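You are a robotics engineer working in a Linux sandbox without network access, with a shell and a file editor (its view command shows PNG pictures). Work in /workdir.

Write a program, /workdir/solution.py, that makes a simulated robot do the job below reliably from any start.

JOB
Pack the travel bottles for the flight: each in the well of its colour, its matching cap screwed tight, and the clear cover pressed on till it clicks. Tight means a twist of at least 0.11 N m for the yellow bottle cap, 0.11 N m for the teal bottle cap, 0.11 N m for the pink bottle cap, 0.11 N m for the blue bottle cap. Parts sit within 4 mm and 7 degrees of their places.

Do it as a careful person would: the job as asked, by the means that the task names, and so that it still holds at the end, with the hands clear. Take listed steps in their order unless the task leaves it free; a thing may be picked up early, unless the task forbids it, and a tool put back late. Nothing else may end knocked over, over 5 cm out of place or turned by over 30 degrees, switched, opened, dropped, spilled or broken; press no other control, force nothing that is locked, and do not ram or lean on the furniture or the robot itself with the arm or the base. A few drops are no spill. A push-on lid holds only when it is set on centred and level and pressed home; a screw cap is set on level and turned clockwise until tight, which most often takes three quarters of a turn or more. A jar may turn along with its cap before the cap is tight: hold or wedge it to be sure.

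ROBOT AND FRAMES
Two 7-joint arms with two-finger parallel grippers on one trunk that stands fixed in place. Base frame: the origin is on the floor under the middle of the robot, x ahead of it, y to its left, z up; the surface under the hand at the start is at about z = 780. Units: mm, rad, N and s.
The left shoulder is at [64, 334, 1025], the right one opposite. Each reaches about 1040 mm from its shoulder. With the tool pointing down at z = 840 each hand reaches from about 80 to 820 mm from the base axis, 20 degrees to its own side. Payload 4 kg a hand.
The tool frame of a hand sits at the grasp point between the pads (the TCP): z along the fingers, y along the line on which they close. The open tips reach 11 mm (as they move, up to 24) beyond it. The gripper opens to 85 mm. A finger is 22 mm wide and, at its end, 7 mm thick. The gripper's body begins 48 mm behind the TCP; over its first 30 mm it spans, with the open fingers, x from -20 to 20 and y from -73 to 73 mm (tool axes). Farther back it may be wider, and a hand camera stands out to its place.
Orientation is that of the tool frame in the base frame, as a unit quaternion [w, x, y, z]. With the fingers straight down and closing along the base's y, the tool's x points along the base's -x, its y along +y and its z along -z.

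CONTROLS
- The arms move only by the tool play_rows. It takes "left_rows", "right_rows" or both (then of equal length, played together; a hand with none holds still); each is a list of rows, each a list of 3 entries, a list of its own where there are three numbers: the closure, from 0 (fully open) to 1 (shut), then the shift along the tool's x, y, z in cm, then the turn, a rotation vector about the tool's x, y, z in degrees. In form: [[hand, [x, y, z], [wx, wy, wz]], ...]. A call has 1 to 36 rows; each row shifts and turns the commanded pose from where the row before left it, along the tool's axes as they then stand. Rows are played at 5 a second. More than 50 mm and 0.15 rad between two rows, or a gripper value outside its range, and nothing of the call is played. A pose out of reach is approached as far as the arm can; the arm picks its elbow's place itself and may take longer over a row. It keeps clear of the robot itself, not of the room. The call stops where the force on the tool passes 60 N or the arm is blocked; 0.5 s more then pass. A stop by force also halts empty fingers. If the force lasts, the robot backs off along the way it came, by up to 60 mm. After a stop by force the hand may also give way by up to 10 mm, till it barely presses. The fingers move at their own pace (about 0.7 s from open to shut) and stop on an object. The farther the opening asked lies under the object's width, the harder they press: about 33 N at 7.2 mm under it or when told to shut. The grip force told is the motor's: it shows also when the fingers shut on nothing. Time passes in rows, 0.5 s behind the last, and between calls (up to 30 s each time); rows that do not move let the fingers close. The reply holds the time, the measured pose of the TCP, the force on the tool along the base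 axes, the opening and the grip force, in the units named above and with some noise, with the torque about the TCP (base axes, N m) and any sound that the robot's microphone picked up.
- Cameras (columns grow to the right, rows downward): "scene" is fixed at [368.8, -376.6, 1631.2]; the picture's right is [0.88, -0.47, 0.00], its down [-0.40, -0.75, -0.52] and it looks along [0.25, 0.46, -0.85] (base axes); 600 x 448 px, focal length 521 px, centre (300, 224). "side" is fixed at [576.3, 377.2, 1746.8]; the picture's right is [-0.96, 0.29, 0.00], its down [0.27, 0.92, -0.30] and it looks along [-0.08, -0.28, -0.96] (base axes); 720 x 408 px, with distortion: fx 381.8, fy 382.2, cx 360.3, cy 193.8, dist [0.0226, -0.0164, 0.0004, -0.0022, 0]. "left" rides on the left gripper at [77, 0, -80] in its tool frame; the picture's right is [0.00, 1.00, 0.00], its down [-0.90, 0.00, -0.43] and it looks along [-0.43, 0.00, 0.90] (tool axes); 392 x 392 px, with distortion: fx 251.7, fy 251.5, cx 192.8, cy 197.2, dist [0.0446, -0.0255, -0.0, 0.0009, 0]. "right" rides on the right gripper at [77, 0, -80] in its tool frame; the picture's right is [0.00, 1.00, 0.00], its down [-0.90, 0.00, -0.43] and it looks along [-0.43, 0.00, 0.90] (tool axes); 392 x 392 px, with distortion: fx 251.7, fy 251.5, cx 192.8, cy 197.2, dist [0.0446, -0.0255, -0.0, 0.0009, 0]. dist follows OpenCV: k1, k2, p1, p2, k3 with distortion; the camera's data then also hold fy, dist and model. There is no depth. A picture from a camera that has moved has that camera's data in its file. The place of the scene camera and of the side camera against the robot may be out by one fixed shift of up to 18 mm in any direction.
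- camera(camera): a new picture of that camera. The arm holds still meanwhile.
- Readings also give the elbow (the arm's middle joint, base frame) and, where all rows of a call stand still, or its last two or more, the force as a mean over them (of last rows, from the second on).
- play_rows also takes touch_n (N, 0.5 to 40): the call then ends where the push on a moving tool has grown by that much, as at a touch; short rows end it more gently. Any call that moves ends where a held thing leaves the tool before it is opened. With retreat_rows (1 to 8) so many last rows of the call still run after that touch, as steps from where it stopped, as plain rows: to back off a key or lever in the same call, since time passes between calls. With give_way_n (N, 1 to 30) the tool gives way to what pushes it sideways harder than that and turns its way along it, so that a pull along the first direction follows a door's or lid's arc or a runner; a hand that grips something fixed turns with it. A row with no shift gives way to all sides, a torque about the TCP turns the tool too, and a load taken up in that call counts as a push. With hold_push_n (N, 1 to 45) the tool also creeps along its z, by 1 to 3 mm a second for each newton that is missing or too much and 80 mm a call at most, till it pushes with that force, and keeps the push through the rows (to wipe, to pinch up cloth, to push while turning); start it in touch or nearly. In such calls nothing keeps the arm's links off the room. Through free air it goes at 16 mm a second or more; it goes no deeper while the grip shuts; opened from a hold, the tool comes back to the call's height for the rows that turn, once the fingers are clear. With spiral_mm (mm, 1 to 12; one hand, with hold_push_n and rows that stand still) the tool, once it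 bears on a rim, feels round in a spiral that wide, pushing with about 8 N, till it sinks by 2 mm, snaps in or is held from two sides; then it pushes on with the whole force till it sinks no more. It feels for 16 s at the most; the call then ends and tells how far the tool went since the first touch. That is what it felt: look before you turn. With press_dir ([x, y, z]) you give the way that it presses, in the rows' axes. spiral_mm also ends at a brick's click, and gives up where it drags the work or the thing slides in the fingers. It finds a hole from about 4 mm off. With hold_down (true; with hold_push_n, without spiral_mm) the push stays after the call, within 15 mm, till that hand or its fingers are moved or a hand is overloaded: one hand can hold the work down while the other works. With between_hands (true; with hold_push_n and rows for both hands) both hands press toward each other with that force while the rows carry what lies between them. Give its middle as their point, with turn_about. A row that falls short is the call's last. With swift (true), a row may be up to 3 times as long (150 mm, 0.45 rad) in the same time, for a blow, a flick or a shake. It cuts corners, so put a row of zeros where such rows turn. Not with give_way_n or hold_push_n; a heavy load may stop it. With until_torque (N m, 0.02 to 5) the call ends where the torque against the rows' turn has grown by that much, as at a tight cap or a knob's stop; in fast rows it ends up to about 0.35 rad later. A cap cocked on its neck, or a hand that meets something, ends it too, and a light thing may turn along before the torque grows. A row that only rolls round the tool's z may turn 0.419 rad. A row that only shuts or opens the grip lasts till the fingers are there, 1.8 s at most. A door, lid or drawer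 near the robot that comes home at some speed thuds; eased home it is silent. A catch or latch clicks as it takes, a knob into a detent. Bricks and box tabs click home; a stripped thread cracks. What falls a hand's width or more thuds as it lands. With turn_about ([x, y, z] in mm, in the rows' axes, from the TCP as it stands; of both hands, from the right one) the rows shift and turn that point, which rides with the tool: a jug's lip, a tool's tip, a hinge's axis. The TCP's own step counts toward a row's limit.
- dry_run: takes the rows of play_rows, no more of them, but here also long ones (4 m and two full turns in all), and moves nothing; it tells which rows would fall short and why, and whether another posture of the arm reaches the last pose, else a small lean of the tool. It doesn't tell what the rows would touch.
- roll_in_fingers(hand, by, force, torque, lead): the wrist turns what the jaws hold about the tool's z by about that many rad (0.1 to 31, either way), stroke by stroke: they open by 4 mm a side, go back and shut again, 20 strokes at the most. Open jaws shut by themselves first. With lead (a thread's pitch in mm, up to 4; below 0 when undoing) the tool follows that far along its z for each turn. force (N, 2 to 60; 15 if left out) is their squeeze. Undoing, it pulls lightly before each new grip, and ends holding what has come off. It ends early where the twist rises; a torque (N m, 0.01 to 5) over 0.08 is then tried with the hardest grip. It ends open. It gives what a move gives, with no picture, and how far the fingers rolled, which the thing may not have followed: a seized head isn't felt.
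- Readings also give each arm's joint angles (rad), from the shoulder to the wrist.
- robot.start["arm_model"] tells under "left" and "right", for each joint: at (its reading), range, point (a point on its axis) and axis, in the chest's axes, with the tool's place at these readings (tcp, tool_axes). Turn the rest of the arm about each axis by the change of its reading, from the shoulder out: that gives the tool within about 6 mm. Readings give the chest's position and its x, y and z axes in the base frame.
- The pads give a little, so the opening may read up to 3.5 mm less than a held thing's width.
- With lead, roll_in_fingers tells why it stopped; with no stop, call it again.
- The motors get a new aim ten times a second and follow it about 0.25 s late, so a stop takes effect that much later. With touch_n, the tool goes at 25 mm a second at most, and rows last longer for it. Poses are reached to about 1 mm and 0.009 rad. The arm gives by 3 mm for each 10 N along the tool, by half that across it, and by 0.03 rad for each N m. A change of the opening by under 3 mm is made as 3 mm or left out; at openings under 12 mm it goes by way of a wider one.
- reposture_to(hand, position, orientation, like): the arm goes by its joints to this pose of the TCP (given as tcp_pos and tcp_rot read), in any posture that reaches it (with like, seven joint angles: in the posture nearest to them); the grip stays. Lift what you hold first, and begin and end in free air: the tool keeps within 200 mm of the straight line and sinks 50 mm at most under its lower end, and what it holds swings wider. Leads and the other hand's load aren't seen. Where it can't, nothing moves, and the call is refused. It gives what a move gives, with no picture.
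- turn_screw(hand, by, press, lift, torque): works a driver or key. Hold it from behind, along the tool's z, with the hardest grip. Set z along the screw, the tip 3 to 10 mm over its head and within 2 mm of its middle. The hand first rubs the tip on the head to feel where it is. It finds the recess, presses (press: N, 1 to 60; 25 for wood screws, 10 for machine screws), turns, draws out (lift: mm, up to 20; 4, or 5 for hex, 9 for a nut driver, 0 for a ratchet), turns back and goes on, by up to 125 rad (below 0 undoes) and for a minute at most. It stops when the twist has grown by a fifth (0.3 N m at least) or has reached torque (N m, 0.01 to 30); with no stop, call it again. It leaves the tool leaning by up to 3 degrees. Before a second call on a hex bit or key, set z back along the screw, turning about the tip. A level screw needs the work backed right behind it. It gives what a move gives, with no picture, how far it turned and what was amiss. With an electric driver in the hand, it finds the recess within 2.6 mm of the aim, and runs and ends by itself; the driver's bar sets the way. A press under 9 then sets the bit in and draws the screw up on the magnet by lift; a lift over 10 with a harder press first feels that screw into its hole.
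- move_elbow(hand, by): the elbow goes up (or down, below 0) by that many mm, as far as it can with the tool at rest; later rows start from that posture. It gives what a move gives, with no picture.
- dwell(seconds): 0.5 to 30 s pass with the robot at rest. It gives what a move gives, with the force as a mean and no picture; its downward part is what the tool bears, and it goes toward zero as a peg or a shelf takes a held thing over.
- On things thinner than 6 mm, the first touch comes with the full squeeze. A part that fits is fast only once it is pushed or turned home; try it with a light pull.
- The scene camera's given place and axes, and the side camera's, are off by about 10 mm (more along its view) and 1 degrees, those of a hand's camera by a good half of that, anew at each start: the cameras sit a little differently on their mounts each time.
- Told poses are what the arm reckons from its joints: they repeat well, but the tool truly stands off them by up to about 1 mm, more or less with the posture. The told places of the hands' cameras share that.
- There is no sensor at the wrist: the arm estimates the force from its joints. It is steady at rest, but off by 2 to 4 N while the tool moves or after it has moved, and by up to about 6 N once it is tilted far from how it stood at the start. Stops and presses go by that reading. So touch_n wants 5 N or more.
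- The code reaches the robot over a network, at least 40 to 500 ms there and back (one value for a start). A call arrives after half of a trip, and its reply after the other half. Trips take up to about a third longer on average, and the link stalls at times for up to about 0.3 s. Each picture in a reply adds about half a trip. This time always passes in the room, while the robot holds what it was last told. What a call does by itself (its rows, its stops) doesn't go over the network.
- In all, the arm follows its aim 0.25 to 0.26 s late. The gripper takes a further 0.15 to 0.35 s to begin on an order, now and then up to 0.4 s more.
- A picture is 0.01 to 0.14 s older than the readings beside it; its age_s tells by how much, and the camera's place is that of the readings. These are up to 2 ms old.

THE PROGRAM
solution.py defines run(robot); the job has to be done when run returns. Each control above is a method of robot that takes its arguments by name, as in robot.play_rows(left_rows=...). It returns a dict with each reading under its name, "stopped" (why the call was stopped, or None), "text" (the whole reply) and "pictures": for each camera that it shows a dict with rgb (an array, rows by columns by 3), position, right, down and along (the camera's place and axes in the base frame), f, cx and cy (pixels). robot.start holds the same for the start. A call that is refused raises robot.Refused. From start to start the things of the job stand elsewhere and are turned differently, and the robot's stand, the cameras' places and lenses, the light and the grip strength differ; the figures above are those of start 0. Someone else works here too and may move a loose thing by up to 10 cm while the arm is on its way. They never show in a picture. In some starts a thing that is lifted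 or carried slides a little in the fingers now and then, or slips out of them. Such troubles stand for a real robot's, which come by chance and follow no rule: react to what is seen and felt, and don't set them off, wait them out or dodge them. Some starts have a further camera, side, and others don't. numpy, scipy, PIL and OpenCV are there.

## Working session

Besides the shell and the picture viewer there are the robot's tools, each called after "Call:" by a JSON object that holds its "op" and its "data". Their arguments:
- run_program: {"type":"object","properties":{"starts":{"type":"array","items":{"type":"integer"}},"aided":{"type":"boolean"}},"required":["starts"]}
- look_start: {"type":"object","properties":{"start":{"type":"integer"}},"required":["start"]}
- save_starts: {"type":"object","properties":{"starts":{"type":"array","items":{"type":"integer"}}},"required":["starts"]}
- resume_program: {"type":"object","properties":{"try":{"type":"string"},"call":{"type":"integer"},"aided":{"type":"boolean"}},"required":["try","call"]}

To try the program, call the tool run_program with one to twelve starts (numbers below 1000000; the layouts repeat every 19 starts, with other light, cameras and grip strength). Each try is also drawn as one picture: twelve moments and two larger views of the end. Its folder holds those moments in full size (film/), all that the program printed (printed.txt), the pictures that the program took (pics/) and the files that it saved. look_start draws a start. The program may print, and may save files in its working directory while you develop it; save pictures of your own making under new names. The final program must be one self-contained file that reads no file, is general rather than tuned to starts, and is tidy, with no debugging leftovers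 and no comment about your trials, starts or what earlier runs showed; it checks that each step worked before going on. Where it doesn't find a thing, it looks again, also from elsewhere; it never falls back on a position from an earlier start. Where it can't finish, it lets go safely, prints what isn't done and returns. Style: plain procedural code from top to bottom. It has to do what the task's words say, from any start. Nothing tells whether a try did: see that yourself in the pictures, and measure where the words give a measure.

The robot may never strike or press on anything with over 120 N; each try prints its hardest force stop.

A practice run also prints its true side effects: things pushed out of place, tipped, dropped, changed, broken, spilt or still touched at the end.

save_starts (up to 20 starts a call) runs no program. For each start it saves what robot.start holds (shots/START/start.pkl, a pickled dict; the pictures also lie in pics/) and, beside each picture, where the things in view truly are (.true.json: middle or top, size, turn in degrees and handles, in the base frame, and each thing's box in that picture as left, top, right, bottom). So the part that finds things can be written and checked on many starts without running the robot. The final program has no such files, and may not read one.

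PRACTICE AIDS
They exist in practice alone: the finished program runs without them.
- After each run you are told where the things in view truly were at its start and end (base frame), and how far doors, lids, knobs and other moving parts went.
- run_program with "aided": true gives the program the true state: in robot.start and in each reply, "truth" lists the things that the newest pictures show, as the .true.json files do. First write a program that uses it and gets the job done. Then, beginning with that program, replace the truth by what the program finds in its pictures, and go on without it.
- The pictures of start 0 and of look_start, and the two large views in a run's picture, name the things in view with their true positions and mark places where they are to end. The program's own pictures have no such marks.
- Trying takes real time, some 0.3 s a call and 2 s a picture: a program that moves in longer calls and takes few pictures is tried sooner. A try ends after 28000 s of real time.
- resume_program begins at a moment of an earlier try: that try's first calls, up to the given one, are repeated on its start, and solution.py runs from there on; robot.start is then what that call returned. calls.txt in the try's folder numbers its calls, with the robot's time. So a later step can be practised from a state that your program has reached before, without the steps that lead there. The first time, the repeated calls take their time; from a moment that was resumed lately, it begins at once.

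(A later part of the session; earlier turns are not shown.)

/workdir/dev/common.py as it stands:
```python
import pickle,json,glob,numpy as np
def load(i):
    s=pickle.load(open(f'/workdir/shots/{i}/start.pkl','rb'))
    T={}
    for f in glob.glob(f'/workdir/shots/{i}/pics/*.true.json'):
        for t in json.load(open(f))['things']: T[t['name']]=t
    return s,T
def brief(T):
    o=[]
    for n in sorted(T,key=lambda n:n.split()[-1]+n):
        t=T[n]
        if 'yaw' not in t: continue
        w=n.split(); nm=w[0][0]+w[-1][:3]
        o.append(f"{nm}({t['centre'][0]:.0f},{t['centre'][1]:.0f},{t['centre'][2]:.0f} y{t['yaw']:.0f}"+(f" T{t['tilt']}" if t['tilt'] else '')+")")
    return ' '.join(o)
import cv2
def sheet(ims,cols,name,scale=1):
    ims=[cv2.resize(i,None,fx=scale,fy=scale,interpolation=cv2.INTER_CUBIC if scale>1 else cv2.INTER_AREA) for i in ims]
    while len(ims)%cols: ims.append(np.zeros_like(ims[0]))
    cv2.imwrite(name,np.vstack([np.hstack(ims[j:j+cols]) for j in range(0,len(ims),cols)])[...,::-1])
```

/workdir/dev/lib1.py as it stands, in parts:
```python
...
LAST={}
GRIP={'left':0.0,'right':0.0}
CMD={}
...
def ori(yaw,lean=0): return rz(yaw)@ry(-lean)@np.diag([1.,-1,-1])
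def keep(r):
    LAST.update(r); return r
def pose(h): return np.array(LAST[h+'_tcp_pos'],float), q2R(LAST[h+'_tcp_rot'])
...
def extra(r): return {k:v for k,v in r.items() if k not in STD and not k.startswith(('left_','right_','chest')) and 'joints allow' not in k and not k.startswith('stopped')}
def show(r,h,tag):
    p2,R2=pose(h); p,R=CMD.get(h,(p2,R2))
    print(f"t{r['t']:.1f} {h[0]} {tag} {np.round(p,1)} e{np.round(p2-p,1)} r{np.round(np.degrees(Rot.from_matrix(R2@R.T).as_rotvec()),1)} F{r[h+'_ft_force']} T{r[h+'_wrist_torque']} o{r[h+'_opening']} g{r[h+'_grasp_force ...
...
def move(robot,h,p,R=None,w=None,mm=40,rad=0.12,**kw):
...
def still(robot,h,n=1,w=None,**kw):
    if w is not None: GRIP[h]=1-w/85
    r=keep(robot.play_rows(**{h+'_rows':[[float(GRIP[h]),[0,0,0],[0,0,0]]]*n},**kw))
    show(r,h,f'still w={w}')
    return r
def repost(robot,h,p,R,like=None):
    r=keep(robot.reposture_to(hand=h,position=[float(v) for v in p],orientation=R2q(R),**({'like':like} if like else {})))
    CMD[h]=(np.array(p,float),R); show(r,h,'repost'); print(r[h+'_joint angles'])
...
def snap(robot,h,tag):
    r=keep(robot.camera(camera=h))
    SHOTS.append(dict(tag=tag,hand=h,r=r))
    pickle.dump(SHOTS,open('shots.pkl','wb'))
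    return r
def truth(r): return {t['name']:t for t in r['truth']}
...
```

```bash
cd /workdir; d=$(ls -d runs/* | tail -1); head -n 52 $d/printed.txt | sed 's/\.0\b//g; s/, / /g' | cut -c1-190
```

```text
t104.1 r still w=38 [645.5 -83.9 904.9] e[0. 0. 0.] r[0. 0. 0.] F[0.5 0.1 0.2] T[0 0.05 0.08] o38 g0.1  
[0.065 1.096 -1.068 0.88 0.894 1.531 2.395] [5.934 -0.698]
t109.9 r still w=15 [645.5 -84.5 904.6] e[0. 0. 0.] r[0. 0. 0.] F[-0.5 2.2 1.6] T[-0.29 -0.02 -0.07] o28.8 g35.7  
20 [645.4 -83.9 904.4] [0.3 2.3 9.6] [-0.41 0.52 -0.03] [([646 -84 886] -110) ([646 -84 842] -90) ([645 -111 805] -90)]  {}
40 [645.7 -84 904.2] [0 -1.8 10.3] [-0.15 0.32 -0.15] [([646 -84 886] -130) ([646 -84 842] -91) ([645 -111 805] -90)]  {}
60 [645.7 -83.6 904] [-1.4 0.5 13.8] [-0.32 0.31 0.02] [([646 -84 886] -150) ([646 -84 842] -91) ([645 -111 805] -90)]  {}
80 [645.5 -83.6 903.8] [-1.7 0.4 12.4] [-0.42 0.35 0.14] [([646 -84 886] -170) ([646 -84 842] -91) ([645 -111 805] -90)]  {}
100 [645.8 -83.7 903.6] [-0.6 1.8 12.1] [-0.28 0.26 -0.05] [([647 -84 886] 170) ([646 -84 842] -91) ([645 -111 805] -90)]  {}
120 [645.3 -83.7 903.4] [0 0.8 11.2] [-0.1 0.14 0.13] [([646 -84 885] 150) ([646 -84 842] -91) ([645 -111 805] -90)]  {}
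140 [645.8 -83.4 903.1] [-2.9 2.7 12.7] [-0.25 -0.07 -0.01] [([647 -84 885] 130) ([647 -84 842] -91) ([645 -111 805] -90)]  {}
160 [646 -83.4 903] [-1 0.3 11.3] [-0.2 0.17 0.01] [([647 -84 885] 110) ([647 -84 842] -91) ([645 -111 805] -90)]  {}
180 [646.1 -83.5 902.8] [0.1 0.8 10.4] [-0.19 0.07 0.12] [([647 -84 885] 90) ([647 -84 842] -91) ([646 -111 805] -90)]  {}
200 [646.2 -83.4 902.6] [-1.4 0.9 10.8] [-0.27 0.19 0.04] [([647 -84 885] 70) ([647 -84 842] -90) ([646 -111 805] -90)]  {}
220 [646.1 -83.6 902.6] [0.3 0.7 12.9] [-0.12 0.37 0.07] [([647 -84 885] 50) ([647 -84 842] -90) ([646 -111 805] -90)]  {}
240 [646.3 -83.6 902.4] [-1.3 0.3 11.8] [-0.11 0.2 0.01] [([647 -84 884] 30) ([647 -84 842] -90) ([646 -111 805] -90)]  {}
260 [646.2 -83.6 902.2] [-1.6 2.9 12.6] [-0.43 0.08 0.08] [([647 -84 884] 10) ([647 -84 842] -90) ([646 -111 805] -90)]  {}
280 [646.2 -83.5 902.1] [-0.6 0.8 10.7] [-0.06 0.29 0.02] [([647 -84 884] -10) ([647 -84 842] -91) ([646 -111 805] -90)]  {}
300 [646.4 -83.6 901.8] [-1.3 2 11.2] [-0.21 -0.07 -0.05] [([647 -84 884] -30) ([647 -84 842] -91) ([646 -111 805] -90)]  {}
320 [646.6 -83.5 901.6] [-2 -0.1 12.8] [-0.13 0.12 0.06] [([647 -84 884] -50) ([647 -84 842] -91) ([646 -111 805] -90)]  {}
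t137.3 r still w=38 [646.4 -83.8 901.7] e[0. 0. 0.] r[0. 0. 0.] F[-0.5 0.2 -0.1] T[0.01 -0.02 0.04] o38 g0.1  
[0.049 1.131 -1.124 0.904 0.953 1.529 2.372] [5.934 -0.698]
t145.6 r still w=15 [645.3 -84.1 893.1] e[0. 0. 0.] r[0. 0. 0.] F[0.1 1.7 -0.4] T[-0.14 0.07 -0.14] o28.4 g35.9  
340 [645.6 -83.4 892.6] [-2.9 2 12.4] [-0.38 0.11 0.16] [([647 -84 884] -70) ([647 -84 842] -90) ([646 -111 805] -90)]  {}
360 [645.7 -83.1 892.5] [-1.4 1.7 13.2] [-0.21 0.07 0.11] [([647 -84 883] -90) ([647 -84 842] -91) ([646 -111 805] -90)]  {}
380 [646 -82.9 892.3] [-0.9 1.9 12.4] [-0.18 0.02 0.05] [([647 -84 883] -110) ([647 -84 842] -91) ([646 -111 805] -90)]  {}
400 [646 -82.7 891.8] [1.2 3.4 11.4] [-0.08 0.15 0.03] [([647 -84 883] -130) ([647 -84 842] -92) ([646 -111 805] -90)]  {}
420 [646.5 -82.8 891.7] [-0.1 2.6 10.8] [-0.23 0.06 -0.07] [([647 -84 883] -150) ([647 -84 842] -92) ([646 -111 805] -90)]  {}
440 [646.2 -82.2 891.5] [-1.6 1.5 10.9] [0.01 -0.11 0.3] [([646 -83 883] -169) ([646 -83 842] -95) ([646 -111 805] -90)]  {}
460 [646.4 -82.3 891.7] [1.1 3.1 13.5] [-0.28 0.16 0.09] [([646 -83 883] 171) ([646 -83 842] -95) ([646 -111 805] -90)]  {}
480 [646.5 -82.6 891.8] [0.4 2.1 11.8] [-0.25 0.01 0.16] [([646 -83 882] 151) ([646 -83 842] -95) ([646 -111 805] -90)]  {}
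500 [646.5 -83 891.7] [1.3 2 11.6] [-0.15 0.21 0.15] [([646 -83 882] 131) ([646 -83 842] -94) ([646 -111 805] -90)]  {}
520 [646.6 -83.3 891.5] [-1.6 1.4 13.2] [-0.27 0.02 0.12] [([646 -83 882] 111) ([646 -83 842] -95) ([646 -111 805] -90)]  {}
540 [646.7 -83.6 891.7] [-0.6 0.1 13.6] [-0.15 0.1 0.13] [([646 -83 882] 91) ([646 -83 842] -95) ([646 -111 805] -90)]  {}
560 [646.6 -83.8 891.7] [-2.6 -0.6 12.9] [-0.19 0.1 0.1] [([647 -83 882] 72) ([646 -83 842] -95) ([646 -111 805] -90)]  {}
580 [646.4 -84.1 891.6] [-3 0.5 10.5] [-0.24 0.24 0.27] [([647 -83 882] 51) ([647 -83 842] -95) ([646 -111 805] -90)]  {}
600 [646.2 -84.3 891.5] [-2.4 1.4 11.3] [-0.56 0.18 -0.01] [([647 -83 881] 31) ([647 -83 842] -95) ([646 -111 805] -90)]  {}
620 [645.7 -83.8 891.6] [-3.2 -0.4 11.4] [-0.12 0.17 0.48] [([647 -83 881] 12) ([647 -83 842] -95) ([646 -111 805] -90)]  {}
640 [645.8 -83.6 891.7] [-3.8 0.8 12.6] [-0.18 0.21 0.28] [([647 -83 881] -8) ([647 -83 842] -95) ([647 -111 805] -90)]  {}
t173 r still w=38 [645.4 -83.6 890.8] e[0. 0. 0.] r[0. 0. 0.] F[-0.7 1.9 0.1] T[-0.18 -0.15 0] o38.3 g0.1  
[0.038 1.155 -1.161 0.915 0.991 1.529 2.368] [5.934 -0.698]
t181 r still w=15 [645.7 -84.6 882.8] e[0. 0. 0.] r[0. 0. 0.] F[-1.1 1.3 2.2] T[-0.25 -0.12 -0.31] o36.4 g30.3  
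660 [645.4 -82.2 882.3] [-0.3 2.7 9.8] [-0.13 -0.39 0.9] [([647 -83 881] -106) ([647 -83 842] 167) ([620 -79 805] 172)]  {}
680 [646.5 -82.6 882.5] [-0.2 2.2 12.7] [-0.06 -0.07 0.24] [([648 -84 881] -127) ([648 -84 842] 146) ([623 -70 805] 152)]  {}
700 [646.4 -82 882.1] [2 2.5 11.2] [-0.19 0.09 0.82] [([648 -83 881] -146) ([648 -83 842] 128) ([629 -63 805] 133)]  {}
720 [646.4 -83.1 881.1] [0.8 -0.4 10.7] [0.1 0.09 1.03] [([648 -85 881] -165) ([648 -85 842] 108) ([636 -59 805] 114)]  {}
740 [646.2 -83.4 880.5] [1.3 0 11.9] [0 -0.08 1.05] [([647 -86 881] 175) ([647 -86 842] 89) ([645 -58 805] 94)]  {}
760 [646.8 -83.2 880.2] [1.1 0 11.9] [-0.05 -0.15 1.03] [([647 -85 881] 155) ([647 -85 842] 69) ([655 -58 805] 73)]  {}
780 [647 -83.9 879.9] [0.5 0.3 12.2] [-0.18 -0.21 1.12] [([647 -86 881] 135) ([647 -86 842] 48) ([664 -63 805] 53)]  {}
800 [647.3 -84.2 879.9] [1.6 -0.7 11.9] [-0.22 0.17 0.8] [([646 -85 881] 115) ([646 -85 842] 28) ([670 -70 805] 33)]  {}
820 [646.9 -84.4 879.8] [1.4 -0.7 12.3] [-0.42 0.17 0.97] [([646 -85 881] 95) ([646 -85 842] 8) ([673 -79 805] 12)]  {}
840 [646.3 -82.9 879.5] [-0.9 0.4 10.8] [-0.21 -0.11 1.01] [([645 -83 881] 75) ([645 -83 842] -11) ([673 -86 805] -7)]  {}
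860 [646.4 -82.9 879.4] [0.1 0.2 13.4] [-0.13 0.15 0.86] [([645 -82 881] 55) ([645 -82 842] -32) ([670 -95 805] -27)]  {}
```

```bash
cd /workdir; cat > dev/t3.py <<'E'
def run(robot):
    keep(robot.start); h='right'; GRIP[h]=1-15/85
    def tr(r):
        T=truth(r); return [T['teal bottle cap']['centre']]+[T[n]['yaw'] for n in ('teal bottle cap','teal travel bottle','bottle caddy')]
    def play(tag,n,dz,deg,**kw):
        r=keep(robot.play_rows(right_rows=[[GRIP[h],[0,0,dz/n/10],[0,0,deg/n]]]*n,**kw))
        print(tag,r['t'],r['right_tcp_pos'],r['right_ft_force'],r['right_wrist_torque'][2],np.round(r['right_joint angles'],2)[[2,6]],tr(r),(r['stopped'] or '')[:100],extra(r) or '')
        return r
    play('turn',8,1.0,120)
    for s in range(2):
        still(robot,h,1,w=38)
        play('back',12,0,-240)
        still(robot,h,1,w=15)
        play('turn',12,2.0,240)
    still(robot,h,1,w=38)
    play('back',12,0,-240)
    still(robot,h,1,w=15)
    play('push',1,2.5,0)
    tot=600
    for i in range(4):
        tot+=20; play(tot,2,0,20)
    for i in range(26):
        tot+=6; r=play(tot,1,0,6)
E
cat dev/lib1.py dev/t3.py > solution.py
```

```text
(no output)
```

Call:
{"op": "resume_program", "data": {"try": "003_start8", "call": 53, "aided": true}}

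```text
start 8: the program ran to its end; ended at 178 s after 43 calls; force stops 0; side effects: tb teal cap is still touched; picture: runs/005_start8/film.png
truly, at the start (base frame, mm): bottle caddy middle [645.0, -110.0, 805.0], turned -90.0 degrees; yellow travel bottle middle [705.0, -410.0, 834.0], turned -90.0 degrees; teal travel bottle middle [595.0, -320.0, 834.0], turned -90.0 degrees; pink travel bottle middle [595.0, -410.0, 834.0], turned -90.0 degrees; blue travel bottle middle [705.0, -320.0, 834.0], turned -90.0 degrees; yellow bottle cap middle [575.0, 80.0, 799.0], turned -90.0 degrees; teal bottle cap middle [575.0, 220.0, 799.0], turned -90.0 degrees; pink bottle cap middle [495.0, -134.0, 794.0], turned 8.0 degrees; blue bottle cap middle [525.0, 304.0, 799.0], turned 22.0 degrees; clear caddy cover middle [745.0, 170.0, 852.0], turned -90.0 degrees; grey felt board middle [675.0, -110.0, 784.0], turned -90.0 degrees
truly, at the end (base frame, mm): bottle caddy middle [618.0, -83.0, 805.0], turned 176.0 degrees; yellow travel bottle middle [705.0, -410.0, 834.0], turned -90.0 degrees; teal travel bottle middle [646.0, -85.0, 842.0], turned 172.0 degrees; pink travel bottle middle [595.0, -410.0, 834.0], turned -90.0 degrees; blue travel bottle middle [705.0, -320.0, 834.0], turned -90.0 degrees; yellow bottle cap middle [575.0, 80.0, 799.0], turned -90.0 degrees; teal bottle cap middle [646.0, -84.0, 881.0], turned 172.0 degrees; pink bottle cap middle [479.0, -102.0, 790.0], turned 39.0 degrees; blue bottle cap middle [525.0, 304.0, 799.0], turned 22.0 degrees; clear caddy cover middle [745.0, 170.0, 852.0], turned -90.0 degrees; grey felt board middle [675.0, -110.0, 784.0], turned -90.0 degrees; leaflet middle [960.0, -110.0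, 913.0], turned -90.0 degrees
-0.7  -0.51] [[646.0, -84.0, 881.0], -79.0, -95.0, -90.0]  
716 152.7 [644.9, -84.1, 898.2] [-1.1, 0.1, 3.4] 0.21 [-0.68 -0.6 ] [[646.0, -84.0, 881.0], -85.0, -95.0, -90.0]  
722 153.9 [644.7, -84.0, 898.1] [0.9, 1.2, 2.6] 0.16 [-0.66 -0.7 ] [[646.0, -84.0, 881.0], -91.0, -95.0, -90.0]  
728 155.1 [644.8, -84.0, 898.1] [-1.0, 0.6, 2.9] 0.37 [-0.63 -0.79] [[646.0, -84.0, 880.0], -95.0, -95.0, -90.0]  
734 156.3 [644.9, -83.9, 898.1] [1.0, 1.8, 4.6] 0.3 [-0.61 -0.88] [[646.0, -84.0, 880.0], -95.0, -95.0, -90.0]  
740 157.6 [645.3, -84.1, 898.0] [0.5, 0.7, 3.7] 0.45 [-0.59 -0.97] [[646.0, -84.0, 880.0], -96.0, -96.0, -91.0]  
746 158.7 [645.4, -83.9, 897.9] [1.0, 1.9, 1.6] 0.51 [-0.6  -1.08] [[646.0, -84.0, 880.0], -100.0, -100.0, -95.0]  
752 159.9 [645.4, -83.8, 897.9] [1.1, 1.4, 3.2] 0.6 [-0.58 -1.17] [[646.0, -84.0, 880.0], -105.0, -105.0, -100.0]  
758 161.3 [645.7, -84.4, 897.5] [-0.6, 1.5, 2.6] 0.39 [-0.55 -1.27] [[646.0, -85.0, 880.0], -110.0, -110.0, -106.0]  
764 162.5 [645.6, -84.2, 897.5] [0.8, 2.6, 4.2] 0.56 [-0.53 -1.37] [[646.0, -84.0, 880.0], -116.0, -116.0, -112.0]  
770 163.7 [645.6, -84.4, 897.5] [-0.4, 2.3, 4.5] 0.36 [-0.5  -1.46] [[646.0, -85.0, 880.0], -122.0, -122.0, -118.0]  
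776 165.0 [645.6, -84.7, 897.5] [-0.5, 0.3, 3.9] 0.38 [-0.48 -1.56] [[646.0, -85.0, 880.0], -128.0, -128.0, -124.0]  
782 166.2 [644.8, -83.7, 897.8] [-0.3, 0.3, 1.9] 0.45 [-0.45 -1.66] [[645.0, -84.0, 880.0], -134.0, -134.0, -130.0]  
788 167.5 [644.9, -84.0, 897.8] [0.1, 1.0, 3.8] 0.4 [-0.43 -1.74] [[646.0, -84.0, 880.0], -140.0, -140.0, -135.0]  
794 168.7 [645.5, -84.6, 897.7] [-0.5, 1.2, 3.8] 0.5 [-0.4  -1.84] [[646.0, -85.0, 880.0], -146.0, -146.0, -142.0]  
800 169.9 [645.7, -84.4, 897.7] [-1.2, 1.4, 4.3] 0.4 [-0.38 -1.93] [[646.0, -85.0, 880.0], -152.0, -152.0, -147.0]  
806 171.3 [645.5, -84.3, 897.7] [1.0, 1.0, 1.8] 0.35 [-0.38 -2.04] [[646.0, -85.0, 880.0], -158.0, -158.0, -154.0]  
812 172.5 [645.5, -84.1, 897.7] [-0.4, 0.4, 1.9] 0.29 [-0.36 -2.13] [[646.0, -84.0, 880.0], -164.0, -164.0, -159.0]  
818 173.8 [645.3, -84.0, 897.6] [1.0, 0.7, 4.4] 0.3 [-0.33 -2.23] [[646.0, -84.0, 880.0], -170.0, -170.0, -166.0]  
824 175.2 [645.0, -83.7, 897.6] [0.6, 1.3, 2.4] 0.33 [-0.3  -2.33] [[646.0, -84.0, 880.0], -176.0, -176.0, -172.0]  
830 176.8 [645.6, -84.3, 897.6] [-0.8, 0.4, 3.2] 0.37 [-0.28 -2.42] [[646.0, -84.0, 880.0], 178.0, 178.0, -178.0]  
836 178.1 [645.7, -84.3, 897.6] [1.2, 1.1, 2.4] 0.27 [-0.25 -2.51] [[646.0, -85.0, 881.0], 172.0, 172.0, 176.0]
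```

```bash
cd /workdir; d=$(ls -d runs/* | tail -1); head -n 36 $d/printed.txt | grep -v still | sed 's/\.0\b//g; s/, / /g' | cut -c1-190
```

```text
turn 105.3 [645.3 -84.6 904.2] [-0.4 1.4 0.2] -0.2 [ 0.92 -2.12] [[646 -84 886] 150 -94 -90]  
back 111.5 [645.3 -84.5 904] [0.5 1.6 0.2] -0.12 [-1.06  1.29] [[646 -85 886] 150 -94 -90]  
turn 117.9 [645.6 -84 902.7] [0.3 -0.5 1.9] 0.1 [ 0.98 -2.1 ] [[646 -85 884] -89 -95 -90]  
back 124 [645.2 -84.3 902] [1.6 1.2 0.2] 0.08 [-1.03  1.31] [[646 -84 884] -90 -95 -90]  
turn 130.4 [645.5 -84.6 900] [-0.4 1.2 3.6] 0.13 [ 1.08 -2.06] [[646 -84 882] 31 -94 -90]  
back 136.7 [645.1 -84.4 899.3] [0.6 1.5 -0.5] 0.02 [-1.04  1.3 ] [[646 -84 882] 31 -94 -90]  
push 139.7 [645.3 -84.4 899.2] [0.6 1.3 2.3] 0.04 [-1.03  1.3 ] [[646 -84 881] 31 -94 -90]  
620 141.2 [645.1 -84.5 899] [0.4 0.9 3.6] -0.01 [-0.97  0.97] [[646 -84 881] 11 -94 -90]  
640 142.6 [644.9 -84.6 898.8] [-0.3 -0.3 3.5] -0.05 [-0.9   0.64] [[646 -84 881] -9 -94 -90]  
660 144 [644.9 -84.5 898.7] [0.4 0.9 3.7] -0.02 [-0.86  0.31] [[646 -84 881] -29 -94 -90]  
680 145.4 [644.8 -84.5 898.5] [-0.6 1.2 3.9] 0.18 [-0.78 -0.02] [[646 -84 881] -49 -95 -90]  
686 146.6 [644.8 -84.4 898.4] [-0.8 0.3 3.3] 0.07 [-0.76 -0.11] [[646 -84 881] -55 -95 -90]  
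692 147.9 [645.1 -84.3 898.4] [-1.1 0.2 3.5] 0.1 [-0.74 -0.2 ] [[646 -84 881] -61 -94 -90]  
698 149 [644.9 -84.2 898.4] [0.2 -0.9 3.4] 0.06 [-0.75 -0.32] [[646 -84 881] -67 -95 -90]  
704 150.2 [644.7 -84.2 898.3] [-0.2 0.5 4.4] 0.06 [-0.72 -0.41] [[646 -84 881] -73 -95 -90]  
710 151.4 [645 -84.2 898.3] [-1.2 2.2 4.1] 0.07 [-0.7  -0.51] [[646 -84 881] -79 -95 -90]  
716 152.7 [644.9 -84.1 898.2] [-1.1 0.1 3.4] 0.21 [-0.68 -0.6 ] [[646 -84 881] -85 -95 -90]  
722 153.9 [644.7 -84 898.1] [0.9 1.2 2.6] 0.16 [-0.66 -0.7 ] [[646 -84 881] -91 -95 -90]  
728 155.1 [644.8 -84 898.1] [-1 0.6 2.9] 0.37 [-0.63 -0.79] [[646 -84 880] -95 -95 -90]  
734 156.3 [644.9 -83.9 898.1] [1 1.8 4.6] 0.3 [-0.61 -0.88] [[646 -84 880] -95 -95 -90]  
740 157.6 [645.3 -84.1 898] [0.5 0.7 3.7] 0.45 [-0.59 -0.97] [[646 -84 880] -96 -96 -91]  
746 158.7 [645.4 -83.9 897.9] [1 1.9 1.6] 0.51 [-0.6  -1.08] [[646 -84 880] -100 -100 -95]  
752 159.9 [645.4 -83.8 897.9] [1.1 1.4 3.2] 0.6 [-0.58 -1.17] [[646 -84 880] -105 -105 -100]  
758 161.3 [645.7 -84.4 897.5] [-0.6 1.5 2.6] 0.39 [-0.55 -1.27] [[646 -85 880] -110 -110 -106]  
764 162.5 [645.6 -84.2 897.5] [0.8 2.6 4.2] 0.56 [-0.53 -1.37] [[646 -84 880] -116 -116 -112]  
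770 163.7 [645.6 -84.4 897.5] [-0.4 2.3 4.5] 0.36 [-0.5  -1.46] [[646 -85 880] -122 -122 -118]  
776 165 [645.6 -84.7 897.5] [-0.5 0.3 3.9] 0.38 [-0.48 -1.56] [[646 -85 880] -128 -128 -124]  
782 166.2 [644.8 -83.7 897.8] [-0.3 0.3 1.9] 0.45 [-0.45 -1.66] [[645 -84 880] -134 -134 -130]  
788 167.5 [644.9 -84 897.8] [0.1 1 3.8] 0.4 [-0.43 -1.74] [[646 -84 880] -140 -140 -135]  
794 168.7 [645.5 -84.6 897.7] [-0.5 1.2 3.8] 0.5 [-0.4  -1.84] [[646 -85 880] -146 -146 -142]  
```

```bash
cd /workdir; cat > dev/t4.py <<'E'
def run(robot):
    keep(robot.start)
    T=truth(robot.start); h='left'
    CV,CD='clear caddy cover','bottle caddy'
    def tr():
        T=truth(LAST); print('     ',[(T[n]['centre'],T[n]['yaw'],T[n]['tilt']) for n in (CV,CD)])
    c=np.array(T[CD]['centre']); v=np.array(T[CV]['centre']); v[2]=916; c[2]=916
    repost(robot,'left',[550,250,1050],ori(0,30),[0,0.3,0,1.5,0,1.2,0])
    repost(robot,'right',[450,-330,1000],ori(0,30),[0,0.3,0,1.5,0,1.2,0])
    move(robot,'right',[c[0]-130,c[1]-40,860],ori(0,60))
    R=ori(0,30); z=R[:,2]
    g=v+[0,0,-8]-z*9
    move(robot,h,g+[0,0,70],R); snap(robot,h,'pre')
    move(robot,h,g,R,mm=10,touch_n=8,w=75)
    still(robot,h,1,w=30); snap(robot,h,'held'); snap(robot,'right','x'); tr()
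    move(robot,h,g+[0,0,60],mm=15); tr()
    g2=g-v+c
    move(robot,h,g2+[0,0,60],mm=20); snap(robot,h,'held'); snap(robot,'right','x');tr()
    move(robot,h,g2+[0,0,28],mm=10); snap(robot,h,'held'); snap(robot,'right','x');tr()
    for d in ([5,0],[3,0],[2,0],[1,0],[0,5],[0,3],[0,2],[0,1],[0,0]):
        move(robot,h,g2+[d[0],d[1],28],mm=10)
        move(robot,h,g2+[d[0],d[1],0],mm=2,touch_n=5); tr()
        move(robot,h,g2+[d[0],d[1],28],mm=10)
        T=truth(LAST)
        if T[CD]['centre'][2]>807: print('stuck');tr(); break
    move(robot,h,g2+[0,0,0],mm=2,touch_n=5); tr()
    snap(robot,h,'held'); snap(robot,'right','x')
    for i in range(8):
        move(robot,h,CMD[h][0]+[0,0,-2],mm=2); tr()
    snap(robot,h,'held'); snap(robot,'right','x')
E
cat dev/lib1.py dev/t4.py > solution.py
```

```text
(no output)
```

Call:
{"op": "run_program", "data": {"starts": [8], "aided": true}}

```text
start 8: the program ran to its end; ended at 114 s after 56 calls; force stops 0; side effects: tb cover is still touched; picture: runs/006_start8/film.png
truly, at the start (base frame, mm): bottle caddy middle [645.0, -110.0, 805.0], turned -90.0 degrees; yellow travel bottle middle [705.0, -410.0, 834.0], turned -90.0 degrees; teal travel bottle middle [595.0, -320.0, 834.0], turned -90.0 degrees; pink travel bottle middle [595.0, -410.0, 834.0], turned -90.0 degrees; blue travel bottle middle [705.0, -320.0, 834.0], turned -90.0 degrees; yellow bottle cap middle [575.0, 80.0, 799.0], turned -90.0 degrees; teal bottle cap middle [575.0, 220.0, 799.0], turned -90.0 degrees; pink bottle cap middle [495.0, -134.0, 794.0], turned 8.0 degrees; blue bottle cap middle [525.0, 304.0, 799.0], turned 22.0 degrees; clear caddy cover middle [745.0, 170.0, 852.0], turned -90.0 degrees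; grey felt board middle [675.0, -110.0, 784.0], turned -90.0 degrees
truly, at the end (base frame, mm): bottle caddy middle [645.0, -111.0, 805.0], turned -90.0 degrees; yellow travel bottle middle [705.0, -410.0, 834.0], turned -90.0 degrees; teal travel bottle middle [595.0, -320.0, 834.0], turned -90.0 degrees; pink travel bottle middle [595.0, -410.0, 834.0], turned -90.0 degrees; blue travel bottle middle [705.0, -320.0, 834.0], turned -90.0 degrees; yellow bottle cap middle [575.0, 80.0, 799.0], turned -90.0 degrees; teal bottle cap middle [575.0, 220.0, 799.0], turned -90.0 degrees; pink bottle cap middle [495.0, -134.0, 794.0], turned 8.0 degrees; blue bottle cap middle [525.0, 304.0, 799.0], turned 22.0 degrees; clear caddy cover middle [646.0, -111.0, 862.0], turned -90.0 degrees; grey felt board middle [675.0, -110.0, 784.0], turned -90.0 degrees; leaflet middle [960.0, -110.0, 913.0], turned -90.0 degrees
 F[-1.2, -0.6, -0.4] T[-0.04, 0.06, 0.15] o59.2 g35.5  
t93.1 l to [ 640.5 -110.   943.8] e[ 0.   0.8 -0.1] r[-0.1  0.1 -0. ] F[-1.3, -0.5, -0.4] T[-0.05, 0.04, 0.14] o59.2 g36.0  
t96.5 l to [ 640.5 -110.   915.8] e[-0.1  0.7  9.7] r[-0.1 -0.   0.1] F[-0.5, 0.2, 2.8] T[-0.09, 0.19, 0.01] o59.2 g35.4 stopped in row 12 (left hand): the force on the tool changed by as much as was asked; the  
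      [([645.0, -110.0, 862.0], -90.0, 0), ([645.0, -109.0, 805.0], -90.0, 0)]
t98.0 l to [ 640.5 -110.   943.8] e[-0.5 -0.8 -0.1] r[ 0.1  0.1 -0.1] F[-0.7, 0.4, -0.5] T[-0.02, -0.06, -0.1] o59.2 g35.8  
t101.4 l to [ 640.5 -110.   915.8] e[-0.1 -0.5  9.9] r[-0.1  0.  -0. ] F[-0.8, -0.3, 1.7] T[-0.14, -0.13, 0.19] o59.2 g35.8 stopped in row 12 (left hand): the force on the tool changed by as much as was asked; the  
      [([645.0, -111.0, 862.0], -90.0, 0), ([645.0, -110.0, 805.0], -90.0, 0)]
t104.1 l to [ 640.4 -110.5  923.7] e[ 0.1 -0.1  1.9] r[0. 0. 0.] F[-1.4, 0.4, 4.3] T[-0.13, -0.08, 0.18] o59.2 g35.7  
      [([645.0, -111.0, 862.0], -90.0, 0), ([645.0, -110.0, 805.0], -90.0, 0)]
t105.3 l to [ 640.4 -110.5  921.7] e[ 0.1 -0.1  3.8] r[0. 0. 0.] F[-1.9, 0.9, 6.7] T[-0.09, -0.05, 0.17] o59.2 g35.7  
      [([645.0, -111.0, 862.0], -90.0, 0), ([645.0, -110.0, 805.0], -90.0, 0)]
t106.6 l to [ 640.5 -110.6  923.5] e[-0.1 -0.1  2. ] r[-0.  -0.1  0.1] F[-1.3, 1.1, 8.6] T[-0.04, -0.02, 0.18] o59.2 g36.0  
      [([645.0, -111.0, 862.0], -90.0, 0), ([645.0, -111.0, 805.0], -90.0, 0)]
t107.8 l to [ 640.5 -110.6  921.5] e[ 0.1 -0.2  4. ] r[-0.  -0.1  0.1] F[-2.7, 1.6, 9.6] T[-0.03, -0.04, 0.18] o59.2 g35.6  
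      [([645.0, -111.0, 862.0], -90.0, 0), ([645.0, -111.0, 805.0], -90.0, 0)]
t109.0 l to [ 640.6 -110.8  923.5] e[-0.1  0.   2. ] r[ 0.  -0.1  0. ] F[-2.4, 1.9, 11.5] T[0.02, -0.03, 0.2] o59.2 g35.7  
      [([645.0, -111.0, 862.0], -90.0, 0), ([645.0, -111.0, 805.0], -90.0, 0)]
t110.2 l to [ 640.6 -110.8  921.5] e[ 0.  -0.1  3.9] r[ 0.  -0.1  0. ] F[-2.8, 2.7, 13.7] T[0.04, 0.0, 0.17] o59.2 g35.8  
      [([645.0, -111.0, 862.0], -90.0, 0), ([645.0, -111.0, 805.0], -90.0, 0)]
t111.5 l to [ 640.6 -110.9  923.4] e[0. 0. 2.] r[ 0.  -0.2  0. ] F[-2.8, 2.1, 15.8] T[0.11, 0.0, 0.2] o59.2 g36.0  
      [([645.0, -111.0, 862.0], -90.0, 0), ([645.0, -111.0, 805.0], -90.0, 0)]
t112.7 l to [ 640.6 -110.9  921.4] e[ 0.1 -0.1  4. ] r[ 0.  -0.2  0. ] F[-3.3, 2.7, 17.9] T[0.14, 0.04, 0.18] o59.2 g35.7  
      [([645.0, -111.0, 862.0], -90.0, 0), ([645.0, -111.0, 805.0], -90.0, 0)]
```

```bash
cd /workdir; d=$(ls -d runs/* | tail -1); head -n -16 $d/printed.txt | grep -v "943.8\] e" | sed 's/\.0\b//g; s/, / /g; s/the force on the tool.*//' | cut -c1-170
```

```text
t9.4 l repost [ 550.  250. 1050.] e[-0.3 -0.2 -0.4] r[ 0. -0.  0.] F[-1.9 -0.1 0.4] T[-0.02 -0.25 -0.11] o85.1 g0  
[-0.11 0.154 -0.393 1.834 0.304 0.675 -0.454]
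t17.5 r repost [ 450. -330. 1000.] e[0.  0.4 0.1] r[-0.2  0.1  0.2] F[-1.3 0.7 -0.2] T[-0.07 -0.24 0.11] o85.1 g0.2  
[-0.068 -0.058 -0.063 2.224 -0.01 0.452 0.017]
t23.2 r to [ 515. -150.  860.] e[-0.4  0.3  0.1] r[ 0.2  0.1 -0. ] F[-2.3 -0.1 2] T[-0.36 -0.22 0.45] o85.1 g0  
t25.6 l to [740.5 170.  985.8] e[0.3 0.  0.4] r[0.  0.1 0. ] F[-0.7 0.1 1.7] T[0 0.01 -0.06] o85.1 g0  
t30.3 l to [740.5 170.  915.8] e[-0.3  0.3  0.1] r[ 0.  -0.1 -0.1] F[-0.3 -0.3 2.9] T[-0.13 0.18 0.04] o75.2 g0  
t31.9 l still w=30 [740.5 170.  915.8] e[-0.3  0.5 -0.1] r[ 0. -0.  0.] F[-1.2 0 3.1] T[-0.26 0.13 0.01] o59.2 g36  
      [([745 170 852] -90 0) ([645 -110 805] -90 0)]
t35.1 l to [740.5 170.  975.8] e[-0.8  0.4 -0.2] r[ 0. -0.  0.] F[0.5 0.1 -0.2] T[-0.1 0.14 -0.02] o59.2 g36  
      [([745 170 913] -90 0) ([645 -110 805] -90 0)]
t39.1 l to [ 640.5 -110.   975.8] e[-0.6  0.3 -1.2] r[ 0.1 -0.1  0. ] F[0.3 1 0.7] T[-0.21 0.2 0.03] o59.2 g35.5  
      [([644 -110 912] -90 0) ([645 -110 805] -90 0)]
      [([645 -111 880] -90 0) ([645 -110 805] -90 0)]
t47.8 l to [ 645.5 -110.   915.8] e[ 0.  -0.4 19.5] r[ 0. -0.  0.] F[-0.2 0.3 2.6] T[-0.02 0.1 -0.01] o59.2 g35.8 stopped in row 7 (left hand): 
      [([649 -111 872] -90 1) ([645 -110 805] -90 0)]
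t53.7 l to [ 643.5 -110.   915.8] e[-1.2 -0.2  9.8] r[ 0.   0.  -0.1] F[-0.4 0.8 2] T[-0.12 0.33 0.03] o59.2 g36.1 stopped in row 13 (left hand): 
      [([646 -110 862] -90 1) ([645 -110 805] -90 1)]
t59.9 l to [ 642.5 -110.   915.8] e[0.3 0.  9.9] r[-0.  -0.1 -0. ] F[-1.3 0.7 2] T[0.01 0.16 0.05] o59.2 g35.7 stopped in row 12 (left hand): 
      [([647 -110 862] -90 1) ([646 -110 805] -90 1)]
t66 l to [ 641.5 -110.   915.8] e[-0.3 -0.2  9.3] r[-0.   0.   0.1] F[-0.1 -0.7 2.7] T[0.03 0.41 0.15] o59.2 g35.4 stopped in row 12 (left hand): 
      [([646 -110 862] -90 0) ([645 -110 805] -90 0)]
t71.2 l to [ 640.5 -105.   915.8] e[ 0.7  0.9 19.2] r[-0.5 -0.  -0. ] F[-1.3 0.9 1] T[-0.31 -0.13 0.08] o59.2 g36.7 stopped in row 7 (left hand): 
      [([646 -105 872] -90 0) ([645 -110 805] -90 0)]
t77.4 l to [ 640.5 -107.   915.8] e[ 0.  -1.   9.5] r[ 0.7  0.1 -0. ] F[-0.4 -0.3 2.8] T[-0.03 0.2 -0.08] o59.2 g35.8 stopped in row 12 (left hand): 
      [([645 -108 862] -90 0) ([645 -109 805] -90 0)]
t83.9 l to [ 640.5 -108.   915.8] e[-0.6  0.2  9.4] r[0. 0. 0.] F[0.8 -0.6 3.2] T[0.11 0.36 -0.11] o59.2 g35.9 stopped in row 13 (left hand): 
      [([644 -108 862] -90 0) ([645 -108 805] -90 0)]
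t90.4 l to [ 640.5 -109.   915.8] e[-0.2  0.1  9.6] r[-0.1  0.  -0. ] F[-0.3 0.8 2.4] T[-0.15 0.14 -0.1] o59.2 g36.1 stopped in row 13 (left hand): 
      [([645 -109 862] -90 0) ([645 -109 805] -90 0)]
t96.5 l to [ 640.5 -110.   915.8] e[-0.1  0.7  9.7] r[-0.1 -0.   0.1] F[-0.5 0.2 2.8] T[-0.09 0.19 0.01] o59.2 g35.4 stopped in row 12 (left hand): 
      [([645 -110 862] -90 0) ([645 -109 805] -90 0)]
t101.4 l to [ 640.5 -110.   915.8] e[-0.1 -0.5  9.9] r[-0.1  0.  -0. ] F[-0.8 -0.3 1.7] T[-0.14 -0.13 0.19] o59.2 g35.8 stopped in row 12 (left hand): 
      [([645 -111 862] -90 0) ([645 -110 805] -90 0)]
```

```bash
cd /workdir; cat > dev/t5.py <<'E'
def run(robot):
    keep(robot.start); h='left'; GRIP[h]=1-30/85
    CV,CD='clear caddy cover','bottle caddy'
    def tr():
        T=truth(LAST); print('     ',[(T[n]['centre'],T[n]['yaw'],T[n]['tilt']) for n in (CV,CD)],T[CV]['foot_top_z'])
    for f in (20,28,36,45):
        r=still(robot,h,6,hold_push_n=f,press_dir=(pose(h)[1].T@[0,0,-1]).tolist()); tr()
        if 'click' in r['text']: print(r['text'][-300:]); break
    snap(robot,h,'held'); snap(robot,'right','x')
    still(robot,h,2)
    for i in range(6):
        r=keep(robot.play_rows(left_rows=[[GRIP[h],(pose(h)[1].T@[0,0,.4]).tolist(),[0,0,0]]])); show(r,h,'up'); tr()
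E
cat dev/lib1.py dev/t5.py > solution.py; python3 -c "
import sys; sys.path.insert(0,'dev')
from common import *
S=pickle.load(open('runs/006_start8/shots.pkl','rb'))
ims=[s['r']['pictures'][s['hand']]['rgb'] for s in S]
S=pickle.load(open('runs/003_start8/shots.pkl','rb'))
im2=[s['r']['pictures'][s['hand']]['rgb'] for s in S]
sheet([ims[i] for i in (0,1,3,4,5,6,7,8)]+[im2[i] for i in (0,2,3,5,7,10,11,13)],4,'dev/a.png',1)
"
```

```text
(no output)
```

Call:
{"op": "resume_program", "data": {"try": "006_start8", "call": 46, "aided": true}}

```text
start 8: the program ran to its end; ended at 123 s after 13 calls; force stops 0; side effects: tb cover is still touched; picture: runs/007_start8/film.png
truly, at the start (base frame, mm): bottle caddy middle [645.0, -110.0, 805.0], turned -90.0 degrees; yellow travel bottle middle [705.0, -410.0, 834.0], turned -90.0 degrees; teal travel bottle middle [595.0, -320.0, 834.0], turned -90.0 degrees; pink travel bottle middle [595.0, -410.0, 834.0], turned -90.0 degrees; blue travel bottle middle [705.0, -320.0, 834.0], turned -90.0 degrees; yellow bottle cap middle [575.0, 80.0, 799.0], turned -90.0 degrees; teal bottle cap middle [575.0, 220.0, 799.0], turned -90.0 degrees; pink bottle cap middle [495.0, -134.0, 794.0], turned 8.0 degrees; blue bottle cap middle [525.0, 304.0, 799.0], turned 22.0 degrees; clear caddy cover middle [745.0, 170.0, 852.0], turned -90.0 degrees; grey felt board middle [675.0, -110.0, 784.0], turned -90.0 degrees
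truly, at the end (base frame, mm): bottle caddy middle [647.0, -112.0, 828.0], turned -90.0 degrees; yellow travel bottle middle [705.0, -410.0, 834.0], turned -90.0 degrees; teal travel bottle middle [595.0, -320.0, 834.0], turned -90.0 degrees; pink travel bottle middle [595.0, -410.0, 834.0], turned -90.0 degrees; blue travel bottle middle [705.0, -320.0, 834.0], turned -90.0 degrees; yellow bottle cap middle [575.0, 80.0, 799.0], turned -90.0 degrees; teal bottle cap middle [575.0, 220.0, 799.0], turned -90.0 degrees; pink bottle cap middle [495.0, -134.0, 794.0], turned 8.0 degrees; blue bottle cap middle [525.0, 304.0, 799.0], turned 22.0 degrees; clear caddy cover middle [647.0, -112.0, 884.0], turned -90.0 degrees; grey felt board middle [675.0, -110.0, 784.0], turned -90.0 degrees; leaflet middle [960.0, -110.0, 913.0], turned -90.0 degrees
t105.1 l still w=None [ 640.7 -110.9  925.2] e[0. 0. 0.] r[0. 0. 0.] F[-4.8, 4.3, 19.0] T[0.15, 0.05, 0.18] o59.2 g35.9  
      [([645.0, -111.0, 862.0], -90.0, 0), ([645.0, -111.0, 805.0], -90.0, 0)] [798.0, 925.0]
t107.3 l still w=None [ 640.6 -110.6  924. ] e[0. 0. 0.] r[0. 0. 0.] F[-6.9, 6.6, 27.1] T[0.31, 0.12, 0.13] o59.2 g35.5  {'heard': 'snap'}
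      [([645.0, -111.0, 861.0], -90.0, 0), ([645.0, -111.0, 805.0], -90.0, 0)] [797.0, 924.0]
t109.5 l still w=None [ 641.3 -110.8  922.6] e[0. 0. 0.] r[0. 0. 0.] F[-7.2, 6.8, 33.8] T[0.2, 0.26, 0.09] o59.6 g36.3  
      [([646.0, -111.0, 861.0], -90.0, 0), ([646.0, -111.0, 805.0], -90.0, 0)] [797.0, 924.0]
t111.8 l still w=None [ 641.8 -111.4  922.1] e[0. 0. 0.] r[0. 0. 0.] F[-8.9, 7.8, 43.9] T[0.51, 0.3, 0.13] o59.6 g36.3  
      [([646.0, -112.0, 861.0], -90.0, 0), ([646.0, -112.0, 805.0], -90.0, 0)] [797.0, 924.0]
t115.2 l still w=None [ 642.2 -111.5  922.3] e[0. 0. 0.] r[0. 0. 0.] F[-1.9, 0.9, 4.6] T[0.0, 0.23, 0.03] o59.6 g35.5 stopped in row 2 (left hand): the arm was blocked; the commanded pose is now the measured  {'stops so far': 1}
t116.6 l up [ 643.  -111.8  923.2] e[0. 0. 0.] r[0. 0. 0.] F[-0.2, -0.2, -1.3] T[-0.09, 0.04, -0.06] o59.6 g35.1  {'stops so far': 1}
      [([647.0, -112.0, 862.0], -90.0, 0), ([647.0, -112.0, 806.0], -90.0, 0)] [798.0, 926.0]
t117.9 l up [ 643.3 -111.8  928.9] e[0. 0. 0.] r[0. 0. 0.] F[-1.1, 0.6, -2.3] T[-0.35, -0.06, -0.16] o59.6 g35.9  {'stops so far': 1}
      [([648.0, -112.0, 867.0], -90.0, 0), ([648.0, -112.0, 812.0], -90.0, 0)] [804.0, 931.0]
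t119.1 l up [ 643.8 -111.9  933.1] e[0. 0. 0.] r[0. 0. 0.] F[-0.3, -0.1, -2.1] T[-0.22, 0.15, -0.21] o59.6 g36.2  {'stops so far': 1}
      [([648.0, -112.0, 872.0], -90.0, 0), ([648.0, -112.0, 816.0], -90.0, 0)] [808.0, 936.0]
t120.3 l up [ 643.  -112.2  937. ] e[0. 0. 0.] r[0. 0. 0.] F[-1.4, 0.4, -2.5] T[-0.17, 0.05, -0.16] o59.6 g36.0  {'stops so far': 1}
      [([648.0, -113.0, 876.0], -90.0, 0), ([647.0, -113.0, 820.0], -90.0, 0)] [812.0, 939.0]
t121.5 l up [ 643.4 -111.7  941.2] e[0. 0. 0.] r[0. 0. 0.] F[-0.9, 0.8, -1.7] T[-0.27, 0.2, -0.15] o59.6 g35.9  {'stops so far': 1}
      [([648.0, -112.0, 880.0], -90.0, 0), ([647.0, -113.0, 824.0], -90.0, 0)] [816.0, 944.0]
t122.8 l up [ 642.8 -112.3  945.6] e[0. 0. 0.] r[0. 0. 0.] F[-0.9, -0.3, -1.3] T[-0.07, 0.32, -0.07] o59.6 g35.3  {'stops so far': 1}
      [([647.0, -113.0, 884.0], -90.0, 0), ([647.0, -113.0, 829.0], -90.0, 0)] [820.0, 948.0]
```

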